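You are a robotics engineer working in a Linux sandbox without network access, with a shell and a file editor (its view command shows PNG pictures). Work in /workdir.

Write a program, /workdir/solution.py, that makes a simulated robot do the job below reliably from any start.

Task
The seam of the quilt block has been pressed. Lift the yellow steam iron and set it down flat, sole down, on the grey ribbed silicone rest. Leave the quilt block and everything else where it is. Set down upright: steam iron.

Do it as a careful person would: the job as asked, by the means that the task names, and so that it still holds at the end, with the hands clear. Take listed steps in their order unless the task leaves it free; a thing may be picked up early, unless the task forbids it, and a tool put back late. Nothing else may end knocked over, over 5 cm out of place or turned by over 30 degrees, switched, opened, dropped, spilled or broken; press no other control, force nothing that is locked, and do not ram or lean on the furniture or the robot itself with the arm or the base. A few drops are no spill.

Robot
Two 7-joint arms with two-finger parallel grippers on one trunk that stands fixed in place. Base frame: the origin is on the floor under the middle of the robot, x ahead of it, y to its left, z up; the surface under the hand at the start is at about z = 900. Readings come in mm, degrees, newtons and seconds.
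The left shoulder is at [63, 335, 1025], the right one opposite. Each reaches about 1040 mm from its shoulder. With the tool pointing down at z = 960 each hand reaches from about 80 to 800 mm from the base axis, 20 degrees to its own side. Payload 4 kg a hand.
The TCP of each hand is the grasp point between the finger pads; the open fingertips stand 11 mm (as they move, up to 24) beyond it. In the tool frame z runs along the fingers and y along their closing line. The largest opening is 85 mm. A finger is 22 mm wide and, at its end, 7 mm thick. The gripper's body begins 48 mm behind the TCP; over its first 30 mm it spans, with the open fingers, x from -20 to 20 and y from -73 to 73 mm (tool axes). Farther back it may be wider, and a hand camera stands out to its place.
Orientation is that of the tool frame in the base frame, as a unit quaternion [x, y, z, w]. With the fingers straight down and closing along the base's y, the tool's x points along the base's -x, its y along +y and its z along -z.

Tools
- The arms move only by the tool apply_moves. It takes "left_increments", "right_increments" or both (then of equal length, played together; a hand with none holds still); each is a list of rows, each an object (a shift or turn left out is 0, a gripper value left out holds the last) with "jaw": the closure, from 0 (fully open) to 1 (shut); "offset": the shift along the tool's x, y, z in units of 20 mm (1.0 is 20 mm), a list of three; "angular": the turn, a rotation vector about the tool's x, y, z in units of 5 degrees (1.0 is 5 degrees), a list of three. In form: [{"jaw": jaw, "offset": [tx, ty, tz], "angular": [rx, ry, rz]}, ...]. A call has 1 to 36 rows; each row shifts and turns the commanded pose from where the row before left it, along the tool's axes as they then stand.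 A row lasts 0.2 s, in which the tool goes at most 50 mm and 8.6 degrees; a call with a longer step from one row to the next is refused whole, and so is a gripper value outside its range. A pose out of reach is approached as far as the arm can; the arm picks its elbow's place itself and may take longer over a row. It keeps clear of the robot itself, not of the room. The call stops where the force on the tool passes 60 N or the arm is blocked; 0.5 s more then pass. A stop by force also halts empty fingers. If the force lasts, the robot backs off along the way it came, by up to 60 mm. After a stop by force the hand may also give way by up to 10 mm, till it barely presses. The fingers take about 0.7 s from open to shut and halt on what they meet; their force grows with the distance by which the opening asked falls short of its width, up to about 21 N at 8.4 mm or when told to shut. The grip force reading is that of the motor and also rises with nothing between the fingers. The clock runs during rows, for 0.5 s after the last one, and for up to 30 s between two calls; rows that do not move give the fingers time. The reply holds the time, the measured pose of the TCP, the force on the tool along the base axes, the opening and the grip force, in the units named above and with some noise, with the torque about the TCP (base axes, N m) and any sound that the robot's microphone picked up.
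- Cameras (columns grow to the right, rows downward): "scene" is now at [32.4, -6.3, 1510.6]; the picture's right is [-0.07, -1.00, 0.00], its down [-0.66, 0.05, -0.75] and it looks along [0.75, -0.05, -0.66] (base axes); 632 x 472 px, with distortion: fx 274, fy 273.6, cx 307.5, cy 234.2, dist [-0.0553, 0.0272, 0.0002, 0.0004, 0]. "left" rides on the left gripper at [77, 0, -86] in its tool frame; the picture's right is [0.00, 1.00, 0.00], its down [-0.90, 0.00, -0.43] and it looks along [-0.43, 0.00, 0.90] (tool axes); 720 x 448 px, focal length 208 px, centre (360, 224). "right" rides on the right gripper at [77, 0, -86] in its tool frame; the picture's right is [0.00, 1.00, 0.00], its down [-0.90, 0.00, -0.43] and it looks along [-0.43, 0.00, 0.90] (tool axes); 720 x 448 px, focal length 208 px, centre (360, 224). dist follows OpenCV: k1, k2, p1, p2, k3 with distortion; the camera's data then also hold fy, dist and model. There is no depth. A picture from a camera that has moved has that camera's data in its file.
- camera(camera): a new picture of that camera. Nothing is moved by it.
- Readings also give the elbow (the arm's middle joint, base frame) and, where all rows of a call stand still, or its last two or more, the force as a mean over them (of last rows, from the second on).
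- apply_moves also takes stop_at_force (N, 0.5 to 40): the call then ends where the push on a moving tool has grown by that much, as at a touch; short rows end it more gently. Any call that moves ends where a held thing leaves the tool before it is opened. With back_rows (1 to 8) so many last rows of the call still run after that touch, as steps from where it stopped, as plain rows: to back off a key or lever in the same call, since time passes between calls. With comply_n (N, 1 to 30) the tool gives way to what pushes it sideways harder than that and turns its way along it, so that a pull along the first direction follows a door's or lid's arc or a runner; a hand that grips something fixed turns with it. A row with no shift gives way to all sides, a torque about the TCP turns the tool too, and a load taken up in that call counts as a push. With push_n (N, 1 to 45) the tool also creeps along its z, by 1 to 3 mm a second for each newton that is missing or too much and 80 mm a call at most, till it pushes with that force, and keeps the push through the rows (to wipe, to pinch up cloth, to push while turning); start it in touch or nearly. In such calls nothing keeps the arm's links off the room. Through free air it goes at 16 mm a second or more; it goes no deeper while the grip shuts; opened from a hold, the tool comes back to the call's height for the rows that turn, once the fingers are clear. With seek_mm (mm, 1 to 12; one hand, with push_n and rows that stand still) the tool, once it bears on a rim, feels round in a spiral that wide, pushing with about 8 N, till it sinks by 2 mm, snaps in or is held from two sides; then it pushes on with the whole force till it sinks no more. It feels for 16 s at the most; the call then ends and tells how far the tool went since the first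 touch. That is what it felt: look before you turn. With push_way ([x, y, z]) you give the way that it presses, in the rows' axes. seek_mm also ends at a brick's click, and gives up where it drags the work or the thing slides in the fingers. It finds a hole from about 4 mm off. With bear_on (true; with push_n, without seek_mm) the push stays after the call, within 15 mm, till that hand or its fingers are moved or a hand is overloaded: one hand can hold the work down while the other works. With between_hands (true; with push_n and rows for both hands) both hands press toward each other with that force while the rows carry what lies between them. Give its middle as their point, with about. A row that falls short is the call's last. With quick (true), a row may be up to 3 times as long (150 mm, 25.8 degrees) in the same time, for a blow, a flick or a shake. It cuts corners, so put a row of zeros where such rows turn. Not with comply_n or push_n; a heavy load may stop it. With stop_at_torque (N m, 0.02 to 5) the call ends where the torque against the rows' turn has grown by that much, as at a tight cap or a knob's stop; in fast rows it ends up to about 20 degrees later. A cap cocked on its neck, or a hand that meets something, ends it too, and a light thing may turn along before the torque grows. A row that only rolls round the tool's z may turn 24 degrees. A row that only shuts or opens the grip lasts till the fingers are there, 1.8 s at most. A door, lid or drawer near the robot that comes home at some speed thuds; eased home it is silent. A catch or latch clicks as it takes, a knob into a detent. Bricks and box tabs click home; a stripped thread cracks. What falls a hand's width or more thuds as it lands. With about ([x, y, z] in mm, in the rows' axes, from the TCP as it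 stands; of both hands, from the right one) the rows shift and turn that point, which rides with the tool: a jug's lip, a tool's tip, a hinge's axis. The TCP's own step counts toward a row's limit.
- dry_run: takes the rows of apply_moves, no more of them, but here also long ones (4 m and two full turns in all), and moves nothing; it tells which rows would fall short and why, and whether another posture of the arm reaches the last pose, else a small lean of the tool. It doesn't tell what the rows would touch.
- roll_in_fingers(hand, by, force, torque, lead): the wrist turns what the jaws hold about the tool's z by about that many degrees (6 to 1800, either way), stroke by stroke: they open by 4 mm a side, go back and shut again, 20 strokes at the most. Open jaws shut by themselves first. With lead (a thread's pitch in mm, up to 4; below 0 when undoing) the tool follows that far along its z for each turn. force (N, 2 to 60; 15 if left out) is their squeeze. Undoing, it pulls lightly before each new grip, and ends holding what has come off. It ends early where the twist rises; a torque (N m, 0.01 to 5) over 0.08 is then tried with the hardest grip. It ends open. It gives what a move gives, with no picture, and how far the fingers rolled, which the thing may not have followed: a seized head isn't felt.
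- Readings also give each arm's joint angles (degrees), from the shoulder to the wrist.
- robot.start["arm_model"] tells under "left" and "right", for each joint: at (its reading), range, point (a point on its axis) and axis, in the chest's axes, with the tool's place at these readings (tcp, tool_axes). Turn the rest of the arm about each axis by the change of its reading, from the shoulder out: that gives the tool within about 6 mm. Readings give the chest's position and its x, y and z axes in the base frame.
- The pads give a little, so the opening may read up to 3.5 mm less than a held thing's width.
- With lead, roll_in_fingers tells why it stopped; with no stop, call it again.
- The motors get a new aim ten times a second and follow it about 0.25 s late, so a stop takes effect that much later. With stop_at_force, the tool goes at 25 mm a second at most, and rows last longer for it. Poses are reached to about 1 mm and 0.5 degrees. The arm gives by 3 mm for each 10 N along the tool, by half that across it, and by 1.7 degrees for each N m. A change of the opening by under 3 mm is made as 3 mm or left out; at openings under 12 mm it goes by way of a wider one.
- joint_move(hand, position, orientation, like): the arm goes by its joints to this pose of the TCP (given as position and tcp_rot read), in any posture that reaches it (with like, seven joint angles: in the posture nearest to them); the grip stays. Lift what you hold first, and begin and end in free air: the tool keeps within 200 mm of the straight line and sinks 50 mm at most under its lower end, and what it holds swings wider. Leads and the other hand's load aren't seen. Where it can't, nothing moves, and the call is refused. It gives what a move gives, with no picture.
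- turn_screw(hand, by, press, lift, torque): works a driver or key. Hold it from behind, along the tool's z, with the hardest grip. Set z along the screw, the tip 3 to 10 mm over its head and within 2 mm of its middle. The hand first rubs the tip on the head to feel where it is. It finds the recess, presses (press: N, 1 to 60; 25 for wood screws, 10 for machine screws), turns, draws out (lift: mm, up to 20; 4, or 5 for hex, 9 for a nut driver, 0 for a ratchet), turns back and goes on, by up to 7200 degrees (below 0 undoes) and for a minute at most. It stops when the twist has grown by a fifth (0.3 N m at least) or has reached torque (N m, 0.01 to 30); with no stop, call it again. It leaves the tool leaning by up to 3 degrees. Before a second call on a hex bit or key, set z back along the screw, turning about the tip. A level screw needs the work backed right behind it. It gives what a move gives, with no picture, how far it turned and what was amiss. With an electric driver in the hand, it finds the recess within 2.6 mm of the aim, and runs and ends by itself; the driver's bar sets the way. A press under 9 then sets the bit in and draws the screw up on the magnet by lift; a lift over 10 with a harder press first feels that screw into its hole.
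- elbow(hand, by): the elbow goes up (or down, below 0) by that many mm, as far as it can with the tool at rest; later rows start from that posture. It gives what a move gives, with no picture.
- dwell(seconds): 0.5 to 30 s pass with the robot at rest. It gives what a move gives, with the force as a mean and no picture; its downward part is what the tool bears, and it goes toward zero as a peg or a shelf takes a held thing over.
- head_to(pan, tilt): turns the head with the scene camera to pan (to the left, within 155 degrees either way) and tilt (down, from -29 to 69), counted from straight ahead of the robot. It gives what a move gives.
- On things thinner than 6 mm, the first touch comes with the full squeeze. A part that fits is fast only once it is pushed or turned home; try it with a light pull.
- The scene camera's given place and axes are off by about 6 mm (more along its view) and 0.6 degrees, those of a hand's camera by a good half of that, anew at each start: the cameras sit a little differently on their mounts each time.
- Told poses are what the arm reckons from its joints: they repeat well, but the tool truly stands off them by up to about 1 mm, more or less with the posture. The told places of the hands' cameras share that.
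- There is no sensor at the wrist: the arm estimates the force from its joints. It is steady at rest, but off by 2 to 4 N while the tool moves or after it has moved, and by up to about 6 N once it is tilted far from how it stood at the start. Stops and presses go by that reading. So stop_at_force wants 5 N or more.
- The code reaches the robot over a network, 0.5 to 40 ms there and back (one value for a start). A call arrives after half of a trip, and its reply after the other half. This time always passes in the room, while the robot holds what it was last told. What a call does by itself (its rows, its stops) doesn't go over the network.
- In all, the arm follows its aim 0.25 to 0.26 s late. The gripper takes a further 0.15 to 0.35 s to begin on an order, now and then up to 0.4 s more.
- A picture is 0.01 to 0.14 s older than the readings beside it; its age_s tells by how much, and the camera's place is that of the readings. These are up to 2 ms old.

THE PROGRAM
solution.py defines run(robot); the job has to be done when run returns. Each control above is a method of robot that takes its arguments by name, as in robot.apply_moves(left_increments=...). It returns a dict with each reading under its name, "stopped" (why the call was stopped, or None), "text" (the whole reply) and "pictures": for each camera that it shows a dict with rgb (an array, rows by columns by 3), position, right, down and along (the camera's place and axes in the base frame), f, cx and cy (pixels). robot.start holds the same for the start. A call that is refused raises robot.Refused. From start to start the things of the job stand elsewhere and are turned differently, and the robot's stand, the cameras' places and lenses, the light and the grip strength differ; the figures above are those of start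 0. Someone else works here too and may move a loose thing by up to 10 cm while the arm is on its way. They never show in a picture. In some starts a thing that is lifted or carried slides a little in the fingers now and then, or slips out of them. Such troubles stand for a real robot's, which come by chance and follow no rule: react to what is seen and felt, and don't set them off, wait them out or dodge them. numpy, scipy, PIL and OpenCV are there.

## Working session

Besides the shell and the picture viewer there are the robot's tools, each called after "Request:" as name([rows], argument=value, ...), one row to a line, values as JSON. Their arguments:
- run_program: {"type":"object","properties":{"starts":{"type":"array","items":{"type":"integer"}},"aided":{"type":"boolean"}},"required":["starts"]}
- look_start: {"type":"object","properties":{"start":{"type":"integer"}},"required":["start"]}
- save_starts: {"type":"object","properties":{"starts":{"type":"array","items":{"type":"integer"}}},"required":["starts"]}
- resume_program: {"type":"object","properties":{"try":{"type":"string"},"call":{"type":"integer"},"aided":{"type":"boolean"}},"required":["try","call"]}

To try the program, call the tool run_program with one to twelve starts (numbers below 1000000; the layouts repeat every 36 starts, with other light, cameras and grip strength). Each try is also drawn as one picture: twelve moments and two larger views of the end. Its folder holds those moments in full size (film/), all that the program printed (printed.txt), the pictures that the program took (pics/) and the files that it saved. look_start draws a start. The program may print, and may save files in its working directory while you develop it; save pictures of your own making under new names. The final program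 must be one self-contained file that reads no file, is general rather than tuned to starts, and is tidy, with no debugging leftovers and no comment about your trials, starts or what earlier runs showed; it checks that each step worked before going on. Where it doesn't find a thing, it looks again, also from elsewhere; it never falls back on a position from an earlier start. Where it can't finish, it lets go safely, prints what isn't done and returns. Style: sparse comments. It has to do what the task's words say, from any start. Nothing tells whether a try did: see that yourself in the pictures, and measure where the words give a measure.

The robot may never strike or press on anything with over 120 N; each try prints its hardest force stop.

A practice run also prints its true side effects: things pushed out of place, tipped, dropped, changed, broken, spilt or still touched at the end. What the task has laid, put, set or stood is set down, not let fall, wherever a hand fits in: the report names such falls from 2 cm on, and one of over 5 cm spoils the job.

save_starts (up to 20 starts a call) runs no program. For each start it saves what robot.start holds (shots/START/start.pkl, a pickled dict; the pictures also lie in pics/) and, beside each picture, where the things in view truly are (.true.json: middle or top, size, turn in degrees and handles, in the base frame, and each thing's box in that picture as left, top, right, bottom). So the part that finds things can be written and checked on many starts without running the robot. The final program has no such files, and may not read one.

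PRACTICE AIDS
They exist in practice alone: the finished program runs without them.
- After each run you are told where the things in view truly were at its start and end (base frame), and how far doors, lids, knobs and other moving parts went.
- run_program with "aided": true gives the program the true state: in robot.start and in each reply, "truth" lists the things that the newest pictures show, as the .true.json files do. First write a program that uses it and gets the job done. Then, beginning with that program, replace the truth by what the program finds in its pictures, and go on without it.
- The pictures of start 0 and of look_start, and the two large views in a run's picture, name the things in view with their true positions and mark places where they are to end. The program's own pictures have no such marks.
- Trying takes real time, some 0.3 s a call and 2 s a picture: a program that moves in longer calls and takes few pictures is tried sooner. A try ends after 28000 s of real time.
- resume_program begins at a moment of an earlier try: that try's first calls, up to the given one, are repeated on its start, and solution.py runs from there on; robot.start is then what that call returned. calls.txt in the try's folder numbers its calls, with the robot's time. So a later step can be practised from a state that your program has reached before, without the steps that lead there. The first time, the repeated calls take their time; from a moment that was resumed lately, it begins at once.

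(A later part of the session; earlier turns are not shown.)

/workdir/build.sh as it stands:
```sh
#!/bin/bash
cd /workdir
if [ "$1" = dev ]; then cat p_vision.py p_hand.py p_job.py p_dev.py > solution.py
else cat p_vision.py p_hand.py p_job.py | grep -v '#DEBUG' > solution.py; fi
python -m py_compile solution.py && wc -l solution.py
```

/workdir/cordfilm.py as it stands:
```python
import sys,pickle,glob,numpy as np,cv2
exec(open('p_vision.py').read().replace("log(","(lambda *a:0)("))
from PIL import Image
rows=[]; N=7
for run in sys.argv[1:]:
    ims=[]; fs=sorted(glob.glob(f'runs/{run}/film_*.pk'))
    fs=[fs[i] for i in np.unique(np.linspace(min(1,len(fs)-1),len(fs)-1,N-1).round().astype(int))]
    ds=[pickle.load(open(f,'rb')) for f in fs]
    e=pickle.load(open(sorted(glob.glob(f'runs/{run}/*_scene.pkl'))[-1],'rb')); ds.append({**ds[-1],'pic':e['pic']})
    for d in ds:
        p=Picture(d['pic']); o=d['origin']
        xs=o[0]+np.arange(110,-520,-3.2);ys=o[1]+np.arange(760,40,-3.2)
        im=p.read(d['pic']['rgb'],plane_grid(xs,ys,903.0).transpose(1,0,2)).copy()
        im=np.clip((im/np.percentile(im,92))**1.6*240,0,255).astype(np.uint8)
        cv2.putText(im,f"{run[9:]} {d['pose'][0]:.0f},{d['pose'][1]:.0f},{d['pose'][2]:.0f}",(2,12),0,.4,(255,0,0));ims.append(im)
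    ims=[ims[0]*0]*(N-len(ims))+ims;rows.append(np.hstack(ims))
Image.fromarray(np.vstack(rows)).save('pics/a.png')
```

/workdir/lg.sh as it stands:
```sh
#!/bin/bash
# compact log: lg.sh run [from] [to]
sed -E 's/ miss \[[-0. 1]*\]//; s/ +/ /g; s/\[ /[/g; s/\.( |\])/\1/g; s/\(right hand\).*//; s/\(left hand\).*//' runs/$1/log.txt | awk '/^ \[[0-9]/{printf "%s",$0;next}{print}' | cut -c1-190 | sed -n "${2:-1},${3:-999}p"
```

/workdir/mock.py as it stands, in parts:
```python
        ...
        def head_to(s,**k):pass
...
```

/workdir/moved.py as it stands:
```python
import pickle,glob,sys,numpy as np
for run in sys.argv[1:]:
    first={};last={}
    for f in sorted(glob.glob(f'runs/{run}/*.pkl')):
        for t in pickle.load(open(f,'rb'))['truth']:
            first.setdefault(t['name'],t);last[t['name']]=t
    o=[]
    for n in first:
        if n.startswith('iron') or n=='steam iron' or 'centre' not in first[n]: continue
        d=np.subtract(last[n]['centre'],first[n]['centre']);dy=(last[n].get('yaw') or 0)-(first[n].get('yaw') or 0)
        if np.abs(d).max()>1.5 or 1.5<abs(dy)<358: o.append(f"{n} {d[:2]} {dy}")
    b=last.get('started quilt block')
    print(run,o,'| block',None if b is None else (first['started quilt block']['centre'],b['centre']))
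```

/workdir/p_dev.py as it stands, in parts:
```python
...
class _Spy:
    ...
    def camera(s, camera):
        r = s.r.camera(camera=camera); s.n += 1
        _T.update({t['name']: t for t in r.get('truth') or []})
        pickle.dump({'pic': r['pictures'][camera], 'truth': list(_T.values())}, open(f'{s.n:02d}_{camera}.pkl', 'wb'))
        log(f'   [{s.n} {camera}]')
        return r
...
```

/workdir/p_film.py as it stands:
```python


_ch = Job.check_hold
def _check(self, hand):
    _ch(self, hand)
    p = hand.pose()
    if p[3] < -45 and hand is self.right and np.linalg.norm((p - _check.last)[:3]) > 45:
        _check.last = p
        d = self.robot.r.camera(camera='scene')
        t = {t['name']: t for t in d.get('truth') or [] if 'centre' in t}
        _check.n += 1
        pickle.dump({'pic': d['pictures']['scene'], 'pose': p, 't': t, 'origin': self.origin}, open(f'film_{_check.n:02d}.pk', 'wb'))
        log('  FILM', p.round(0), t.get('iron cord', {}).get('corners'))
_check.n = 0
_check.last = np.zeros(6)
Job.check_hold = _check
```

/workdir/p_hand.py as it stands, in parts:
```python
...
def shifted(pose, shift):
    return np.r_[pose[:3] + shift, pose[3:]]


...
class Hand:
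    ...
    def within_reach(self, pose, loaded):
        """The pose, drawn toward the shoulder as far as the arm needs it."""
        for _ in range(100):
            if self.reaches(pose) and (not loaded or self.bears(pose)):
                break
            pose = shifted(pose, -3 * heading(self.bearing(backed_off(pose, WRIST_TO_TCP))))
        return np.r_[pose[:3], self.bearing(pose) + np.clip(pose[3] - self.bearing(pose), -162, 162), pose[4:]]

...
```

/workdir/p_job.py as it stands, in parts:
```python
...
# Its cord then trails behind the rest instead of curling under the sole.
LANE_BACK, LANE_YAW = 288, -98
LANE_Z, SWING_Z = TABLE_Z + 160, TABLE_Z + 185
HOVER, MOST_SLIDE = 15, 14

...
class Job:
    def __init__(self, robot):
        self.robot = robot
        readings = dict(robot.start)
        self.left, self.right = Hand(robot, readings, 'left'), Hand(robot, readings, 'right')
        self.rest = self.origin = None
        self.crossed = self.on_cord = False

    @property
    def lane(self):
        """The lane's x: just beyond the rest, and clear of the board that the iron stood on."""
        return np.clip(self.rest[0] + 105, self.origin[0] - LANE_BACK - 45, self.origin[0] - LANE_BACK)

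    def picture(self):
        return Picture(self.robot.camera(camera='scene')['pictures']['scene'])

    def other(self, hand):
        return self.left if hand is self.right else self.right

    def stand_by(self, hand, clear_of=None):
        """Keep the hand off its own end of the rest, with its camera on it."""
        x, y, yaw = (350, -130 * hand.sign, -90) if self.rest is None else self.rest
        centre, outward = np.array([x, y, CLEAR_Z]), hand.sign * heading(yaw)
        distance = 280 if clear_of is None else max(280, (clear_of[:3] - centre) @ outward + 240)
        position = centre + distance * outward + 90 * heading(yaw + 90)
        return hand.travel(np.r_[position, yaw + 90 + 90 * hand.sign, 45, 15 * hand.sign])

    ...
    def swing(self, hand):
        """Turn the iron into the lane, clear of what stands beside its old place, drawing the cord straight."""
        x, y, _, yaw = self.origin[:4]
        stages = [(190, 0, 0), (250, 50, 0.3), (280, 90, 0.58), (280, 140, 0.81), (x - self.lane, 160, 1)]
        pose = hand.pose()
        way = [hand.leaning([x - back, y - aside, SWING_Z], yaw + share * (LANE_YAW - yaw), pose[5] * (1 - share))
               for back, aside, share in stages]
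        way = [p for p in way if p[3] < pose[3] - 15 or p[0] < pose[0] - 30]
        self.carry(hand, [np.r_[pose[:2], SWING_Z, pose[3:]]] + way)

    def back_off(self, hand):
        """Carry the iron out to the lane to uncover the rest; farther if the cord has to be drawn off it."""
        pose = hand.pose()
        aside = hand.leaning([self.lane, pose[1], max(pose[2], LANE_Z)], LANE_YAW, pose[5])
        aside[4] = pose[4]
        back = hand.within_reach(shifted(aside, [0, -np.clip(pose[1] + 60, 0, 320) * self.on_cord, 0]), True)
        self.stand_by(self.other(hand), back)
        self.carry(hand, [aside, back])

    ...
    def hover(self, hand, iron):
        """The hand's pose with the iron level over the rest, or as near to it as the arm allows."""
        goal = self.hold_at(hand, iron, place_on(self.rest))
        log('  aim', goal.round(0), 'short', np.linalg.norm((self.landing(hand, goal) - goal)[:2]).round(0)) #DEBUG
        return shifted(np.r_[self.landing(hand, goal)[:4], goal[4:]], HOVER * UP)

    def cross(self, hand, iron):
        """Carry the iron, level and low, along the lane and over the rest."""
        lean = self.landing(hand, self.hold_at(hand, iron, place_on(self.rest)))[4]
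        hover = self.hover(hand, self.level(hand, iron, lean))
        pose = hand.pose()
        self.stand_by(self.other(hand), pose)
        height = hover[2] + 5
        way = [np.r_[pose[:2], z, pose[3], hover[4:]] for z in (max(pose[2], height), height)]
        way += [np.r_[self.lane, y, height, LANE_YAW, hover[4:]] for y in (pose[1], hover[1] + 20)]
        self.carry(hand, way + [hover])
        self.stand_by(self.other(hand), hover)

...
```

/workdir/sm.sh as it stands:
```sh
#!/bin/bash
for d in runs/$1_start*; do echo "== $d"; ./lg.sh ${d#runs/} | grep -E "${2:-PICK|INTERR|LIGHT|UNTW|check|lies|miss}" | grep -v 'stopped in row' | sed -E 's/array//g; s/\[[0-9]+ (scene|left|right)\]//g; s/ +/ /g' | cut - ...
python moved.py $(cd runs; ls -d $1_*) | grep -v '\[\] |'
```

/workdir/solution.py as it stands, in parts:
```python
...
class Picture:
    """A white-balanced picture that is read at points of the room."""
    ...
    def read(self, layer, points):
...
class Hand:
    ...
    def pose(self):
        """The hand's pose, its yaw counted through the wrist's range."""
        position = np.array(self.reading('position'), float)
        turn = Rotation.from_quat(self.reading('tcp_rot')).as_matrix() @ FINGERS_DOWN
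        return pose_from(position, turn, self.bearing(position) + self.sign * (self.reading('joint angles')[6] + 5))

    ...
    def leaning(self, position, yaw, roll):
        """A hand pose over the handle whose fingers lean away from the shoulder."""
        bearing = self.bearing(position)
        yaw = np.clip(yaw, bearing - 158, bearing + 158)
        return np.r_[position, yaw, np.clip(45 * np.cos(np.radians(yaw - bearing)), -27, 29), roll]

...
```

```bash
cd /workdir; grep -n "DEBUG" p_job.py | cut -c1-160; python3 - <<'EOF'
s=open('p_job.py').read()
s=s.replace('''    def picture(self):
        return Picture(self.robot.camera(camera='scene')''','''    @property
    def slack(self):
        """From 0 to 1, how much cord has to be pushed ahead on the way to the rest."""
        return np.clip((self.rest[1] - self.origin[1] - 170) / 100, 0, 1)

    def entry(self):
        """The x and yaw with which the lane begins: with much slack, so that the cord lies in front of the board."""
        return self.lane + self.slack * (self.origin[0] - 390 - self.lane), LANE_YAW + 20 * self.slack

    def picture(self):
        return Picture(self.robot.camera(camera='scene')''')
s=s.replace('''        stages = [(190, 0, 0), (250, 50, 0.3), (280, 90, 0.58), (280, 140, 0.81), (x - self.lane, 160, 1)]
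''','''        entry_x, entry_yaw = self.entry()
        more = 50 * self.slack
        stages = [(190, 0, 0), (250, 50, 0.3), (280, 90, 0.58), (280 + more, 140 - more / 2, 0.81), (x - entry_x, 160 - more / 2, 1)]
''')
s=s.replace("yaw + share * (LANE_YAW - yaw)","yaw + share * (entry_yaw - yaw)")
s=s.replace('''        aside = hand.leaning([self.lane, pose[1], max(pose[2], LANE_Z)], LANE_YAW, pose[5])
''','''        x, yaw = self.entry() if pose[1] < self.origin[1] else (self.lane, LANE_YAW)
        aside = hand.leaning([x, pose[1], max(pose[2], LANE_Z)], yaw, pose[5])
''')
s=s.replace('''        way += [np.r_[self.lane, y, height, LANE_YAW, hover[4:]] for y in (pose[1], hover[1] + 20)]
''','''        way += [np.r_[self.lane, hover[1] + 20, height, LANE_YAW, hover[4:]]]
''')
open('p_job.py','w').write(s)
EOF
diff p_job_v6.py p_job.py; cat >> p_dev.py <<'EOF'
    robot.head_to(pan=150, tilt=-25)
EOF
./build.sh dev; cat p_film.py >> solution.py; sed -i 's/> 45:$/> 70:/' solution.py; grep -n "> 70:" solution.py
```

```text
32:        log('   align', None if seen is None else (seen - iron).round(1)) #DEBUG
78:                log('found', name, found.round(0), err(*((found, None) if name == 'iron' else (None, found)))) #DEBUG
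90:        log('  rest', None if rest is None else rest.round(0), err(None, rest)) #DEBUG
101:        log('  views', [err(p, None) for p in seen]) #DEBUG
108:        log('check', round(along, 1), round(across, 1), miss[3:].round(1)) #DEBUG
147:            log('  sight', camera is hand, None if seen is None else seen.round(0), err(seen, None)) #DEBUG
163:        log('PICK', hand.side, grasp.round(0)) #DEBUG
182:        log('  held', afar is not None, None if iron is None else (iron.round(0), (turn_of(iron).T @ (pose - iron)[:3]).round(0)), err(iron, None)) #DEBUG
195:            log('  LIGHT', hand.reading('wrist_force'), hand.pose().round(0)) #DEBUG
242:            log('  level', round(lean, 1), round(wanting, 1)) #DEBUG
254:        log('  aim', goal.round(0), 'short', np.linalg.norm((self.landing(hand, goal) - goal)[:2]).round(0)) #DEBUG
308:                log('DELIVERED') #DEBUG
311:            log('SET', pose.round(0), hand.reading('grip_width')) #DEBUG
50a51,59
>     @property
>     def slack(self):
>         """From 0 to 1, how much cord has to be pushed ahead on the way to the rest."""
>         return np.clip((self.rest[1] - self.origin[1] - 170) / 100, 0, 1)
> 
>     def entry(self):
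>         """The x and yaw with which the lane begins: with much slack, so that the cord lies in front of the board."""
>         return self.lane + self.slack * (self.origin[0] - 390 - self.lane), LANE_YAW + 20 * self.slack
> 
216c225,227
<         stages = [(190, 0, 0), (250, 50, 0.3), (280, 90, 0.58), (280, 140, 0.81), (x - self.lane, 160, 1)]
---
>         entry_x, entry_yaw = self.entry()
>         more = 50 * self.slack
>         stages = [(190, 0, 0), (250, 50, 0.3), (280, 90, 0.58), (280 + more, 140 - more / 2, 0.81), (x - entry_x, 160 - more / 2, 1)]
218c229
<         way = [hand.leaning([x - back, y - aside, SWING_Z], yaw + share * (LANE_YAW - yaw), pose[5] * (1 - share))
---
>         way = [hand.leaning([x - back, y - aside, SWING_Z], yaw + share * (entry_yaw - yaw), pose[5] * (1 - share))
226c237,238
<         aside = hand.leaning([self.lane, pose[1], max(pose[2], LANE_Z)], LANE_YAW, pose[5])
---
>         x, yaw = self.entry() if pose[1] < self.origin[1] else (self.lane, LANE_YAW)
>         aside = hand.leaning([x, pose[1], max(pose[2], LANE_Z)], yaw, pose[5])
265c277
<         way += [np.r_[self.lane, y, height, LANE_YAW, hover[4:]] for y in (pose[1], hover[1] + 20)]
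---
>         way += [np.r_[self.lane, hover[1] + 20, height, LANE_YAW, hover[4:]]]
883 solution.py
598:        if np.linalg.norm((iron - place_on(self.rest))[:2]) > 70:
890:    if p[3] < -45 and hand is self.right and np.linalg.norm((p - _check.last)[:3]) > 70:
```

```bash
cd /workdir; sed -i 's/> 45:$/> 70:/' p_film.py; ./build.sh dev; cat p_film.py >> solution.py; grep -n "> 70:\|> 45:" solution.py
```

```text
883 solution.py
598:        if np.linalg.norm((iron - place_on(self.rest))[:2]) > 45:
890:    if p[3] < -45 and hand is self.right and np.linalg.norm((p - _check.last)[:3]) > 70:
```

Request:
run_program(starts=[1018,1021,8,80,55,54], aided=true)

```text
start 1018: the program ran to its end; ended at 143 s after 97 calls; force stops 0; side effects: none; picture: runs/032_start1018/film.png
truly, at the start (base frame, mm): steam iron middle [841.0, -90.0, 997.0], turned 52.0 degrees; silicone iron rest middle [419.0, 250.0, 903.0], turned 16.0 degrees; iron cord middle [619.0, 215.0, 921.0]; iron heat dial middle [764.0, -187.0, 1073.0], turned to 0.0 degrees (shut 0.0, open 210.0)
truly, at the end (base frame, mm): steam iron middle [417.0, 261.0, 977.0], turned -74.0 degrees; silicone iron rest middle [419.0, 250.0, 903.0], turned 16.0 degrees; iron filler lid middle [443.0, 173.0, 1012.0], turned to -0.0 degrees (shut 0.0, open 88.0); iron steam button middle [435.0, 238.0, 1042.0], slid to -0.0 (shut 0.0, open 4.0); iron spray button middle [415.0, 232.0, 1042.0], slid to -0.0 (shut 0.0, open 4.0); iron heat dial middle [382.0, 380.0, 1053.0], turned to 0.0 degrees (shut 0.0, open 210.0); sewn centre patches middle [833.0, -31.0, 926.0], its own corners [[799.0, -5.0, 926.0], [810.0, -68.0, 926.0], [867.0, -58.0, 926.0], [857.0, 5.0, 926.0]], 100%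 lying open; started quilt block middle [852.0, -41.0, 926.0], its own corners [[750.0, 32.0, 926.0], [779.0, -143.0, 926.0], [954.0, -114.0, 930.0], [925.0, 61.0, 926.0]], 100% lying open; sewn leaf patch middle [876.0, -25.0, 926.0], its own corners [[858.0, 5.0, 926.0], [868.0, -58.0, 926.0], [894.0, -54.0, 926.0], [883.0, 9.0, 926.0]], 100% lying open; iron cord middle [525.0, 527.0, 921.0]; pressing board middle [884.0, 40.0, 914.0], turned -91.0 degrees
truly, parts that move: iron heat dial turns from 0 (shut) to 210 (open) degrees: 0 at the start, 0 to 0 on the way, 0 at the end; thread tension dial turns from -90 (shut) to 90 (open) degrees: -0 at the start, -0 to -0 on the way, -0 at the end; presser foot lever turns from 0 (shut) to 50 (open) degrees: 49.4 at the start, 49.4 to 49.4 on the way, 49.4 at the end; iron steam button slides from 0 (shut) to 4 (open) mm: -0 at the start, -0 to -0 on the way, -0 at the end; iron spray button slides from 0 (shut) to 4 (open) mm: -0 at the start, -0 to -0 on the way, -0 at the end; iron filler lid turns from 0 (shut) to 88 (open) degrees: -0 at the start, -0 to -0 on the way, -0 at the end; bobbin cover slides from 0 (shut) to 45 (open) mm: 0 at the start, 0 to 0 on the way, 0 at the end
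The iron stands flat on its rest.

start 1021: the program ran to its end; ended at 110 s after 76 calls; force stops 0; side effects: none; picture: runs/032_start1021/film.png
truly, at the start (base frame, mm): steam iron middle [841.0, -90.0, 997.0], turned 52.0 degrees; silicone iron rest middle [410.0, 214.0, 903.0], turned -161.0 degrees; iron cord middle [619.0, 215.0, 921.0]; iron heat dial middle [764.0, -187.0, 1073.0], turned to 0.0 degrees (shut 0.0, open 210.0); checked fabric strip middle [683.0, -332.0, 903.0], its own corners [[638.0, -301.0, 903.0], [638.0, -339.0, 903.0], [729.0, -360.0, 903.0], [728.0, -323.0, 903.0]], 100% lying open; flowered fabric strip middle [685.0, -337.0, 904.0], its own corners [[639.0, -307.0, 904.0], [640.0, -344.0, 904.0], [730.0, -365.0, 903.0], [729.0, -328.0, 903.0]], 100% lying open; dotted fabric strip middle [686.0, -340.0, 906.0], its own corners [[637.0, -316.0, 906.0], [643.0, -352.0, 903.0], [735.0, -363.0, 904.0], [729.0, -326.0, 903.0]], 100% lying open; iron steam button middle [850.0, -62.0, 1063.0], slid to -0.0 (shut 0.0, open 4.0); pale dotted fabric strip middle [683.0, -417.0, 903.0], its own corners [[630.0, -383.0, 903.0], [628.0, -420.0, 903.0], [737.0, -448.0, 903.0], [738.0, -411.0, 903.0]], 100% lying open; iron spray button middle [866.0, -75.0, 1063.0], slid to -0.0 (shut 0.0, open 4.0); pale flowered fabric strip middle [685.0, -421.0, 904.0], its own corners [[628.0, -394.0, 904.0], [631.0, -431.0, 903.0], [742.0, -445.0, 903.0], [739.0, -408.0, 903.0]], 100% lying open; plain fabric strip middle [686.0, -425.0, 905.0], its own corners [[628.0, -401.0, 907.0], [632.0, -436.0, 903.0], [744.0, -448.0, 903.0], [740.0, -411.0, 904.0]], 100% lying open
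truly, at the end (base frame, mm): steam iron middle [409.0, 212.0, 977.0], turned -71.0 degrees; silicone iron rest middle [410.0, 214.0, 903.0], turned -161.0 degrees; iron filler lid middle [439.0, 126.0, 1012.0], turned to -0.0 degrees (shut 0.0, open 88.0); iron steam button middle [428.0, 190.0, 1042.0], slid to -0.0 (shut 0.0, open 4.0); iron spray button middle [408.0, 183.0, 1042.0], slid to -0.0 (shut 0.0, open 4.0); sewn centre patches middle [833.0, -31.0, 926.0], its own corners [[799.0, -5.0, 926.0], [810.0, -67.0, 926.0], [867.0, -58.0, 926.0], [857.0, 5.0, 926.0]], 100% lying open; iron heat dial middle [368.0, 329.0, 1053.0], turned to 0.0 degrees (shut 0.0, open 210.0); started quilt block middle [852.0, -41.0, 926.0], its own corners [[750.0, 33.0, 926.0], [779.0, -143.0, 926.0], [954.0, -114.0, 930.0], [925.0, 62.0, 926.0]], 100% lying open; sewn leaf patch middle [876.0, -24.0, 926.0], its own corners [[858.0, 5.0, 926.0], [868.0, -58.0, 926.0], [894.0, -54.0, 926.0], [883.0, 9.0, 926.0]], 100% lying open; iron cord middle [502.0, 540.0, 915.0]; pressing board middle [884.0, 40.0, 914.0], turned -91.0 degrees
truly, parts that move: iron heat dial turns from 0 (shut) to 210 (open) degrees: 0 at the start, 0 to 0 on the way, 0 at the end; iron steam button slides from 0 (shut) to 4 (open) mm: -0 at the start, -0 to -0 on the way, -0 at the end; iron spray button slides from 0 (shut) to 4 (open) mm: -0 at the start, -0 to -0 on the way, -0 at the end; thread tension dial turns from -90 (shut) to 90 (open) degrees: -0 at the start, -0 to -0 on the way, -0 at the end; presser foot lever turns from 0 (shut) to 50 (open) degrees: 49.4 at the start, 49.4 to 49.4 on the way, 49.4 at the end; iron filler lid turns from 0 (shut) to 88 (open) degrees: -0 at the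 start, -0 to -0 on the way, -0 at the end; bobbin cover slides from 0 (shut) to 45 (open) mm: 0 at the start, 0 to 0 on the way, 0 at the end
The iron stands flat on its rest.

start 8: the program ran to its end; ended at 142 s after 100 calls; force stops 0; side effects: none; picture: runs/032_start8/film.png
truly, at the start (base frame, mm): steam iron middle [891.0, -90.0, 997.0], turned 52.0 degrees; silicone iron rest middle [418.0, 327.0, 903.0], turned 172.0 degrees; iron cord middle [669.0, 215.0, 921.0]; checked fabric strip middle [733.0, -332.0, 903.0], its own corners [[688.0, -301.0, 903.0], [688.0, -339.0, 903.0], [779.0, -360.0, 903.0], [778.0, -323.0, 903.0]], 100% lying open; flowered fabric strip middle [734.0, -337.0, 904.0], its own corners [[689.0, -307.0, 904.0], [690.0, -344.0, 904.0], [780.0, -365.0, 903.0], [779.0, -328.0, 903.0]], 100% lying open; dotted fabric strip middle [736.0, -340.0, 906.0], its own corners [[687.0, -317.0, 906.0], [692.0, -352.0, 903.0], [785.0, -363.0, 904.0], [779.0, -326.0, 903.0]], 100% lying open
truly, at the end (base frame, mm): steam iron middle [416.0, 346.0, 977.0], turned -98.0 degrees; silicone iron rest middle [418.0, 327.0, 903.0], turned 172.0 degrees; iron heat dial middle [435.0, 469.0, 1053.0], turned to 0.0 degrees (shut 0.0, open 210.0); iron filler lid middle [403.0, 256.0, 1012.0], turned to -0.0 degrees (shut 0.0, open 88.0); iron spray button middle [402.0, 321.0, 1042.0], slid to -0.0 (shut 0.0, open 4.0); iron steam button middle [423.0, 318.0, 1042.0], slid to -0.0 (shut 0.0, open 4.0); iron cord middle [615.0, 578.0, 909.0]
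truly, parts that move: thread tension dial turns from -90 (shut) to 90 (open) degrees: -0 at the start, -0 to -0 on the way, -0 at the end; iron heat dial turns from 0 (shut) to 210 (open) degrees: 0 at the start, 0 to 0 on the way, 0 at the end; iron steam button slides from 0 (shut) to 4 (open) mm: -0 at the start, -0 to -0 on the way, -0 at the end; iron filler lid turns from 0 (shut) to 88 (open) degrees: -0 at the start, -0 to -0 on the way, -0 at the end; bobbin cover slides from 0 (shut) to 45 (open) mm: 0 at the start, 0 to 0 on the way, 0 at the end; iron spray button slides from 0 (shut) to 4 (open) mm: -0 at the start, -0 to -0 on the way, -0 at the end
The iron stands flat on its rest.

start 80: the program ran to its end; ended at 133 s after 99 calls; force stops 0; side effects: none; picture: runs/032_start80/film.png
truly, at the start (base frame, mm): steam iron middle [891.0, -90.0, 997.0], turned 52.0 degrees; silicone iron rest middle [418.0, 327.0, 903.0], turned 172.0 degrees; iron heat dial middle [814.0, -187.0, 1073.0], turned to 0.0 degrees (shut 0.0, open 210.0); checked fabric strip middle [733.0, -332.0, 903.0], its own corners [[688.0, -301.0, 903.0], [688.0, -339.0, 903.0], [779.0, -360.0, 903.0], [778.0, -323.0, 903.0]], 100% lying open; flowered fabric strip middle [734.0, -337.0, 904.0], its own corners [[689.0, -307.0, 904.0], [690.0, -344.0, 904.0], [780.0, -365.0, 903.0], [779.0, -328.0, 903.0]], 100% lying open; dotted fabric strip middle [736.0, -340.0, 906.0], its own corners [[687.0, -317.0, 906.0], [692.0, -352.0, 903.0], [785.0, -363.0, 904.0], [779.0, -326.0, 903.0]], 100% lying open; iron cord middle [669.0, 215.0, 921.0]
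truly, at the end (base frame, mm): steam iron middle [420.0, 342.0, 977.0], turned -98.0 degrees; silicone iron rest middle [418.0, 327.0, 903.0], turned 172.0 degrees; iron heat dial middle [436.0, 465.0, 1053.0], turned to 0.0 degrees (shut 0.0, open 210.0); iron filler lid middle [407.0, 251.0, 1012.0], turned to -0.0 degrees (shut 0.0, open 88.0); iron spray button middle [406.0, 317.0, 1042.0], slid to -0.0 (shut 0.0, open 4.0); iron steam button middle [427.0, 314.0, 1042.0], slid to -0.0 (shut 0.0, open 4.0); iron cord middle [616.0, 578.0, 909.0]
truly, parts that move: iron heat dial turns from 0 (shut) to 210 (open) degrees: 0 at the start, 0 to 0 on the way, 0 at the end; thread tension dial turns from -90 (shut) to 90 (open) degrees: -0 at the start, -0 to -0 on the way, -0 at the end; iron steam button slides from 0 (shut) to 4 (open) mm: -0 at the start, -0 to -0 on the way, -0 at the end; iron filler lid turns from 0 (shut) to 88 (open) degrees: -0 at the start, -0 to -0 on the way, -0 at the end; bobbin cover slides from 0 (shut) to 45 (open) mm: 0 at the start, 0 to 0 on the way, 0 at the end; iron spray button slides from 0 (shut) to 4 (open) mm: -0 at the start, -0 to -0 on the way, -0 at the end
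The iron stands flat on its rest.

start 55: the program ran to its end; ended at 176 s after 129 calls; force stops 0; side effects: none; picture: runs/032_start55/film.png
truly, at the start (base frame, mm): steam iron middle [891.0, -90.0, 997.0], turned 52.0 degrees; silicone iron rest middle [443.0, 267.0, 903.0], turned -26.0 degrees; iron cord middle [669.0, 215.0, 921.0]
truly, at the end (base frame, mm): steam iron middle [445.0, 278.0, 977.0], turned -114.0 degrees; silicone iron rest middle [443.0, 267.0, 903.0], turned -26.0 degrees; iron heat dial middle [496.0, 391.0, 1053.0], turned to 0.0 degrees (shut 0.0, open 210.0); iron spray button middle [425.0, 257.0, 1042.0], slid to -0.0 (shut 0.0, open 4.0); iron steam button middle [444.0, 248.0, 1042.0], slid to -0.0 (shut 0.0, open 4.0); iron filler lid middle [408.0, 194.0, 1012.0], turned to -0.0 degrees (shut 0.0, open 88.0); iron cord middle [612.0, 546.0, 912.0]
truly, parts that move: thread tension dial turns from -90 (shut) to 90 (open) degrees: -0 at the start, -0 to -0 on the way, -0 at the end; iron heat dial turns from 0 (shut) to 210 (open) degrees: 0 at the start, 0 to 0 on the way, 0 at the end; iron steam button slides from 0 (shut) to 4 (open) mm: -0 at the start, -0 to -0 on the way, -0 at the end; iron spray button slides from 0 (shut) to 4 (open) mm: -0 at the start, -0 to -0 on the way, -0 at the end; iron filler lid turns from 0 (shut) to 88 (open) degrees: -0 at the start, -0 to -0 on the way, -0 at the end; bobbin cover slides from 0 (shut) to 45 (open) mm: 0 at the start, 0 to 0 on the way, 0 at the end
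The iron stands flat on its rest.

start 54: the program ran to its end; ended at 128 s after 95 calls; force stops 0; side effects: none; picture: runs/032_start54/film.png
truly, at the start (base frame, mm): steam iron middle [841.0, -90.0, 997.0], turned 52.0 degrees; silicone iron rest middle [462.0, 257.0, 903.0], turned -10.0 degrees; iron heat dial middle [764.0, -187.0, 1073.0], turned to 0.0 degrees (shut 0.0, open 210.0); iron cord middle [619.0, 215.0, 921.0]; checked fabric strip middle [683.0, -332.0, 903.0], its own corners [[638.0, -301.0, 903.0], [638.0, -339.0, 903.0], [729.0, -360.0, 903.0], [728.0, -323.0, 903.0]], 100% lying open; flowered fabric strip middle [685.0, -337.0, 904.0], its own corners [[639.0, -307.0, 904.0], [640.0, -344.0, 904.0], [730.0, -365.0, 903.0], [729.0, -328.0, 903.0]], 100% lying open; dotted fabric strip middle [686.0, -340.0, 906.0], its own corners [[637.0, -316.0, 906.0], [643.0, -352.0, 903.0], [735.0, -363.0, 904.0], [729.0, -326.0, 903.0]], 100% lying open; iron steam button middle [850.0, -62.0, 1063.0], slid to -0.0 (shut 0.0, open 4.0); pale dotted fabric strip middle [683.0, -417.0, 903.0], its own corners [[630.0, -383.0, 903.0], [628.0, -420.0, 903.0], [737.0, -448.0, 903.0], [738.0, -411.0, 903.0]], 100% lying open; pale flowered fabric strip middle [685.0, -421.0, 904.0], its own corners [[628.0, -394.0, 904.0], [631.0, -431.0, 903.0], [742.0, -445.0, 903.0], [739.0, -408.0, 903.0]], 100% lying open; plain fabric strip middle [686.0, -425.0, 905.0], its own corners [[628.0, -401.0, 907.0], [632.0, -436.0, 903.0], [744.0, -448.0, 903.0], [740.0, -411.0, 904.0]], 100% lying open
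truly, at the end (base frame, mm): steam iron middle [465.0, 273.0, 977.0], turned -100.0 degrees; silicone iron rest middle [462.0, 257.0, 903.0], turned -10.0 degrees; iron heat dial middle [486.0, 395.0, 1053.0], turned to 0.0 degrees (shut 0.0, open 210.0); iron filler lid middle [449.0, 183.0, 1012.0], turned to -0.0 degrees (shut 0.0, open 88.0); iron steam button middle [471.0, 244.0, 1042.0], slid to -0.0 (shut 0.0, open 4.0); iron spray button middle [450.0, 248.0, 1042.0], slid to -0.0 (shut 0.0, open 4.0); iron cord middle [611.0, 457.0, 925.0]; iron plug middle [750.0, 558.0, 955.0], turned 0.0 degrees; leaf print cotton middle [766.0, 419.0, 912.0], its own corners [[711.0, 376.0, 903.0], [737.0, 305.0, 905.0], [881.0, 403.0, 908.0], [768.0, 563.0, 900.0]], 52% lying open; sewn centre patches middle [833.0, -31.0, 926.0], its own corners [[799.0, -5.0, 926.0], [810.0, -67.0, 926.0], [867.0, -58.0, 926.0], [857.0, 5.0, 926.0]], 100% lying open; started quilt block middle [852.0, -41.0, 926.0], its own corners [[750.0, 33.0, 926.0], [779.0, -143.0, 926.0], [954.0, -114.0, 930.0], [925.0, 62.0, 926.0]], 100% lying open; checked fabric strip middle [683.0, -332.0, 903.0], its own corners [[638.0, -301.0, 903.0], [638.0, -339.0, 903.0], [729.0, -360.0, 903.0], [728.0, -323.0, 903.0]], 100% lying open; flowered fabric strip middle [685.0, -337.0, 904.0], its own corners [[639.0, -307.0, 904.0], [640.0, -344.0, 904.0], [730.0, -365.0, 903.0], [729.0, -328.0, 903.0]], 100% lying open; dotted fabric strip middle [686.0, -340.0, 906.0], its own corners [[637.0, -316.0, 906.0], [643.0, -352.0, 903.0], [735.0, -363.0, 904.0], [729.0, -326.0, 903.0]], 100% lying open; sewn leaf patch middle [876.0, -24.0, 926.0], its own corners [[858.0, 5.0, 926.0], [868.0, -58.0, 926.0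], [894.0, -54.0, 926.0], [883.0, 9.0, 926.0]], 100% lying open
truly, parts that move: iron heat dial turns from 0 (shut) to 210 (open) degrees: 0 at the start, 0 to 0 on the way, 0 at the end; iron steam button slides from 0 (shut) to 4 (open) mm: -0 at the start, -0 to -0 on the way, -0 at the end; thread tension dial turns from -90 (shut) to 90 (open) degrees: -0 at the start, -0 to -0 on the way, -0 at the end; iron filler lid turns from 0 (shut) to 88 (open) degrees: -0 at the start, -0 to -0 on the way, -0 at the end; bobbin cover slides from 0 (shut) to 45 (open) mm: 0 at the start, 0 to 0 on the way, 0 at the end; iron spray button slides from 0 (shut) to 4 (open) mm: -0 at the start, -0 to -0 on the way, -0 at the end
The iron stands flat on its rest.
```

```bash
cd /workdir; python3 cordfilm.py 032_start1018 032_start1021 032_start8 032_start80 032_start55 032_start54; ./sm.sh 032 'PICK|check|LIGHT|stopped|SET' | cut -c1-100
```

```text
== runs/032_start1018
PICK right [829 -107 1049 52 30 8]
SET [421 222 1034 -73 -24 8] 33.6
PICK left [423 212 1029 -74 25 -0]
SET [411 280 1041 -74 27 -0] 33.6
check 1.1 0.9 [0.4 -0 0.3]
== runs/032_start1021
PICK right [830 -108 1048 52 29 10]
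SET [398 239 1034 -70 -28 9] 33.1
check 10.5 -0.8 [0.1 0.4 0.9]
== runs/032_start54
PICK right [828 -102 1049 52 29 9]
SET [457 243 1038 -99 -27 6] 33.6
PICK left [458 236 1026 -100 3 -0]
SET [467 292 1045 -99 8 -1] 33.6
check -6.2 0.4 [0.3 0.2 0.3]
== runs/032_start55
PICK right [878 -106 1047 52 29 24]
 LIGHT [0.6, 0.5, -0.7] [740 -107 1070 52 30 25]
SET [740 -107 1070 52 30 25] 34.4
PICK right [747 -104 1049 52 29 0]
SET [438 266 1033 -100 -25 -0] 33.6
PICK left [436 258 1029 -100 1 -0]
 LIGHT [0.9, -0.3, 2.0] [438 257 1053 -100 1 -0]
SET [438 257 1053 -100 1 -0] 33.9
PICK left [439 261 1028 -99 0 -0]
 LIGHT [-1.3, -0.2, -7.4] [439 261 1048 -99 -0 -0]
SET [439 261 1048 -99 -0 -0] 33.9
PICK left [440 263 1028 -99 0 -0]
 LIGHT [0.8, -2.7, -5.3] [456 302 1050 -116 1 -1]
SET [456 302 1050 -116 1 -1] 34.4
check 0.8 -4.0 [1.7 0.2 -0.2]
== runs/032_start8
PICK right [879 -104 1044 52 30 23]
SET [403 274 1038 -97 -25 6] 33.3
PICK left [405 268 1028 -98 2 0]
SET [420 368 1044 -99 4 0] 33.7
check -7.4 -4.2 [-0.5 -0.1 0.2]
== runs/032_start80
PICK right [877 -107 1047 52 29 24]
SET [404 262 1040 -96 -21 7] 33.5
PICK left [403 257 1028 -98 3 0]
SET [423 361 1043 -98 7 1] 33.5
check -5.4 -0.8 [0.2 0.2 0.1]
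```

View /workdir/pics/a.png

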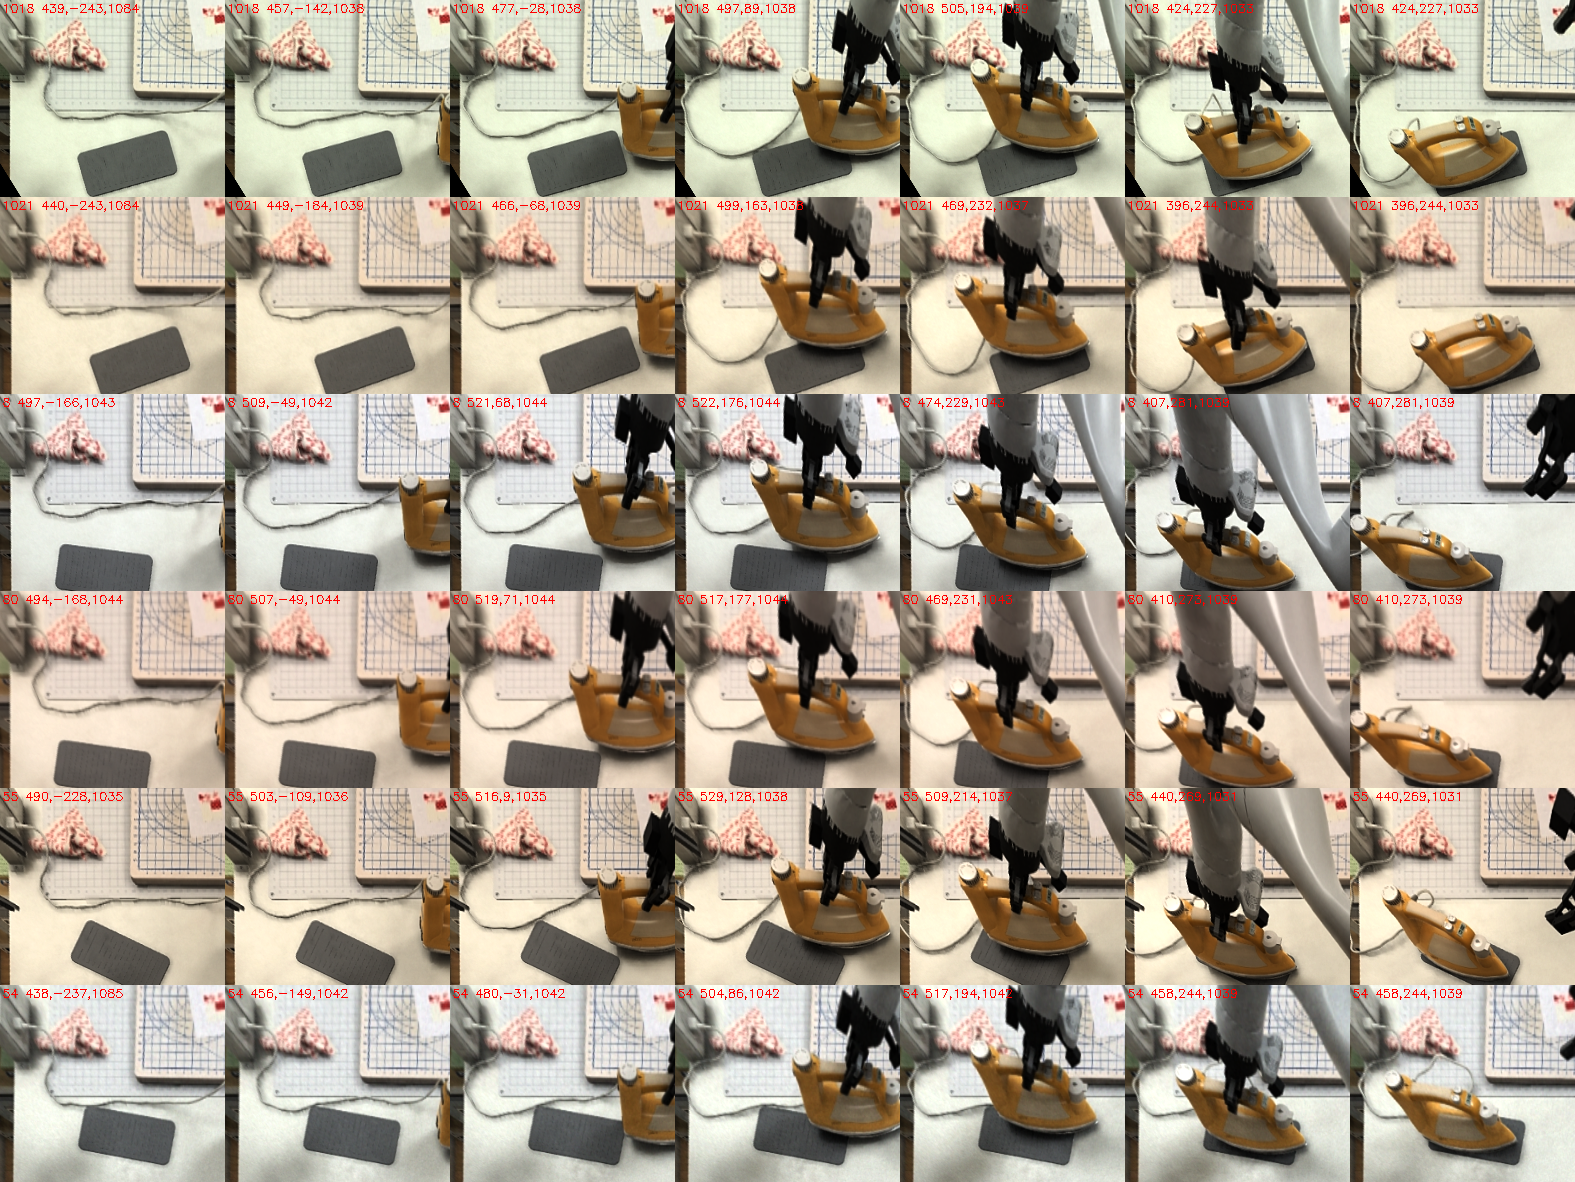

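```bash
cd /workdir; cp p_job_v6.py p_job.py; python3 - <<'EOF'
s=open('p_job.py').read()
def rep(a,b):
    global s
    assert s.count(a)==1,a
    s=s.replace(a,b)
rep('''    @property
    def lane(self):
        """The lane's x: just beyond the rest, and clear of the board that the iron stood on."""
        return np.clip(self.rest[0] + 105, self.origin[0] - LANE_BACK - 45, self.origin[0] - LANE_BACK)
''','''    @property
    def lane(self):
        """The lane's x: just beyond the rest, and clear of the board that the iron stood on."""
        return np.clip(self.rest[0] + 105, self.origin[0] - LANE_BACK - 45, self.origin[0] - LANE_BACK)

    @property
    def slack(self):
        """From 0 to 1, how much cord the iron has to push ahead of it on the way to the rest."""
        return np.clip((self.rest[1] - self.origin[1] - 170) / 100, 0, 1)

    def in_lane(self, hand, y, z, roll):
        """The hand's pose there. With much slack the lane begins nearer, so that the cord bows toward the robot."""
        share = self.slack * np.interp(y, [self.origin[1] - 135, self.rest[1]], [1, 0])
        x = self.lane + share * (self.origin[0] - ENTRY_BACK - self.lane)
        return hand.leaning([x, y, z], LANE_YAW + share * (ENTRY_YAW - LANE_YAW), roll)
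''')
rep('''LANE_BACK, LANE_YAW = 288, -98
''','''LANE_BACK, LANE_YAW = 288, -98
ENTRY_BACK, ENTRY_YAW = 390, -78
''')
rep('''        stages = [(190, 0, 0), (250, 50, 0.3), (280, 90, 0.58), (280, 140, 0.81), (x - self.lane, 160, 1)]
        pose = hand.pose()
        way = [hand.leaning([x - back, y - aside, SWING_Z], yaw + share * (LANE_YAW - yaw), pose[5] * (1 - share))
               for back, aside, share in stages]
        way = [p for p in way if p[3] < pose[3] - 15 or p[0] < pose[0] - 30]
''','''        pose, entry = hand.pose(), self.in_lane(hand, y - 160 + 25 * self.slack, SWING_Z, 0)
        stages = [(190, 0, 0), (250, 50, 0.3), (280, 90, 0.58), (280 + 50 * self.slack, y - entry[1] - 20, 0.81)]
        way = [hand.leaning([x - back, y - aside, SWING_Z], yaw + share * (entry[3] - yaw), pose[5] * (1 - share))
               for back, aside, share in stages]
        way = [p for p in way + [entry] if p[3] < pose[3] - 15 or p[0] < pose[0] - 30]
''')
rep('''        aside = hand.leaning([self.lane, pose[1], max(pose[2], LANE_Z)], LANE_YAW, pose[5])
        aside[4] = pose[4]
        back = hand.within_reach(shifted(aside, [0, -np.clip(pose[1] + 60, 0, 320) * self.on_cord, 0]), True)
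''','''        aside, back = (np.r_[self.in_lane(hand, y, max(pose[2], LANE_Z), 0)[:4], pose[4:]]
                       for y in (pose[1], pose[1] - np.clip(pose[1] + 60, 0, 320) * self.on_cord))
        back = hand.within_reach(back, True)
''')
rep('''        way += [np.r_[self.lane, y, height, LANE_YAW, hover[4:]] for y in (pose[1], hover[1] + 20)]
''','''        way += [np.r_[self.in_lane(hand, y, height, 0)[:4], hover[4:]] for y in (pose[1], hover[1] + 20)]
''')
open('p_job.py','w').write(s)
EOF
grep -n "in_lane" p_job.py; sed -n '/def leaning/,/return/p' p_hand.py
```

```text
57:    def in_lane(self, hand, y, z, roll):
228:        pose, entry = hand.pose(), self.in_lane(hand, y - 160 + 25 * self.slack, SWING_Z, 0)
238:        aside, back = (np.r_[self.in_lane(hand, y, max(pose[2], LANE_Z), 0)[:4], pose[4:]]
277:        way += [np.r_[self.in_lane(hand, y, height, 0)[:4], hover[4:]] for y in (pose[1], hover[1] + 20)]
    def leaning(self, position, yaw, roll):
        """A hand pose over the handle whose fingers lean away from the shoulder."""
        bearing = self.bearing(position)
        yaw = np.clip(yaw, bearing - 158, bearing + 158)
        return np.r_[position, yaw, np.clip(45 * np.cos(np.radians(yaw - bearing)), -27, 29), roll]
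```

```bash
cd /workdir; sed -i 's/def in_lane(self, hand, y, z, roll):/def in_lane(self, hand, y, z):/; s/(ENTRY_YAW - LANE_YAW), roll)/(ENTRY_YAW - LANE_YAW), 0)/; s/25 \* self.slack, SWING_Z, 0)/25 * self.slack, SWING_Z)/; s/max(pose\[2\], LANE_Z), 0)\[:4\]/max(pose[2], LANE_Z))[:4]/; s/in_lane(hand, y, height, 0)/in_lane(hand, y, height)/' p_job.py; diff p_job_v6.py p_job.py; ./build.sh dev; cat p_film.py >> solution.py; python3 -m pyflakes solution.py 2>&1 | head
```

```text
5a6
> ENTRY_BACK, ENTRY_YAW = 390, -78
50a52,62
>     @property
>     def slack(self):
>         """From 0 to 1, how much cord the iron has to push ahead of it on the way to the rest."""
>         return np.clip((self.rest[1] - self.origin[1] - 170) / 100, 0, 1)
> 
>     def in_lane(self, hand, y, z):
>         """The hand's pose there. With much slack the lane begins nearer, so that the cord bows toward the robot."""
>         share = self.slack * np.interp(y, [self.origin[1] - 135, self.rest[1]], [1, 0])
>         x = self.lane + share * (self.origin[0] - ENTRY_BACK - self.lane)
>         return hand.leaning([x, y, z], LANE_YAW + share * (ENTRY_YAW - LANE_YAW), 0)
> 
216,218c228,230
<         stages = [(190, 0, 0), (250, 50, 0.3), (280, 90, 0.58), (280, 140, 0.81), (x - self.lane, 160, 1)]
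<         pose = hand.pose()
<         way = [hand.leaning([x - back, y - aside, SWING_Z], yaw + share * (LANE_YAW - yaw), pose[5] * (1 - share))
---
>         pose, entry = hand.pose(), self.in_lane(hand, y - 160 + 25 * self.slack, SWING_Z)
>         stages = [(190, 0, 0), (250, 50, 0.3), (280, 90, 0.58), (280 + 50 * self.slack, y - entry[1] - 20, 0.81)]
>         way = [hand.leaning([x - back, y - aside, SWING_Z], yaw + share * (entry[3] - yaw), pose[5] * (1 - share))
220c232
<         way = [p for p in way if p[3] < pose[3] - 15 or p[0] < pose[0] - 30]
---
>         way = [p for p in way + [entry] if p[3] < pose[3] - 15 or p[0] < pose[0] - 30]
226,228c238,240
<         aside = hand.leaning([self.lane, pose[1], max(pose[2], LANE_Z)], LANE_YAW, pose[5])
<         aside[4] = pose[4]
<         back = hand.within_reach(shifted(aside, [0, -np.clip(pose[1] + 60, 0, 320) * self.on_cord, 0]), True)
---
>         aside, back = (np.r_[self.in_lane(hand, y, max(pose[2], LANE_Z))[:4], pose[4:]]
>                        for y in (pose[1], pose[1] - np.clip(pose[1] + 60, 0, 320) * self.on_cord))
>         back = hand.within_reach(back, True)
265c277
<         way += [np.r_[self.lane, y, height, LANE_YAW, hover[4:]] for y in (pose[1], hover[1] + 20)]
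---
>         way += [np.r_[self.in_lane(hand, y, height)[:4], hover[4:]] for y in (pose[1], hover[1] + 20)]
883 solution.py
python3.13: No module named pyflakes
```

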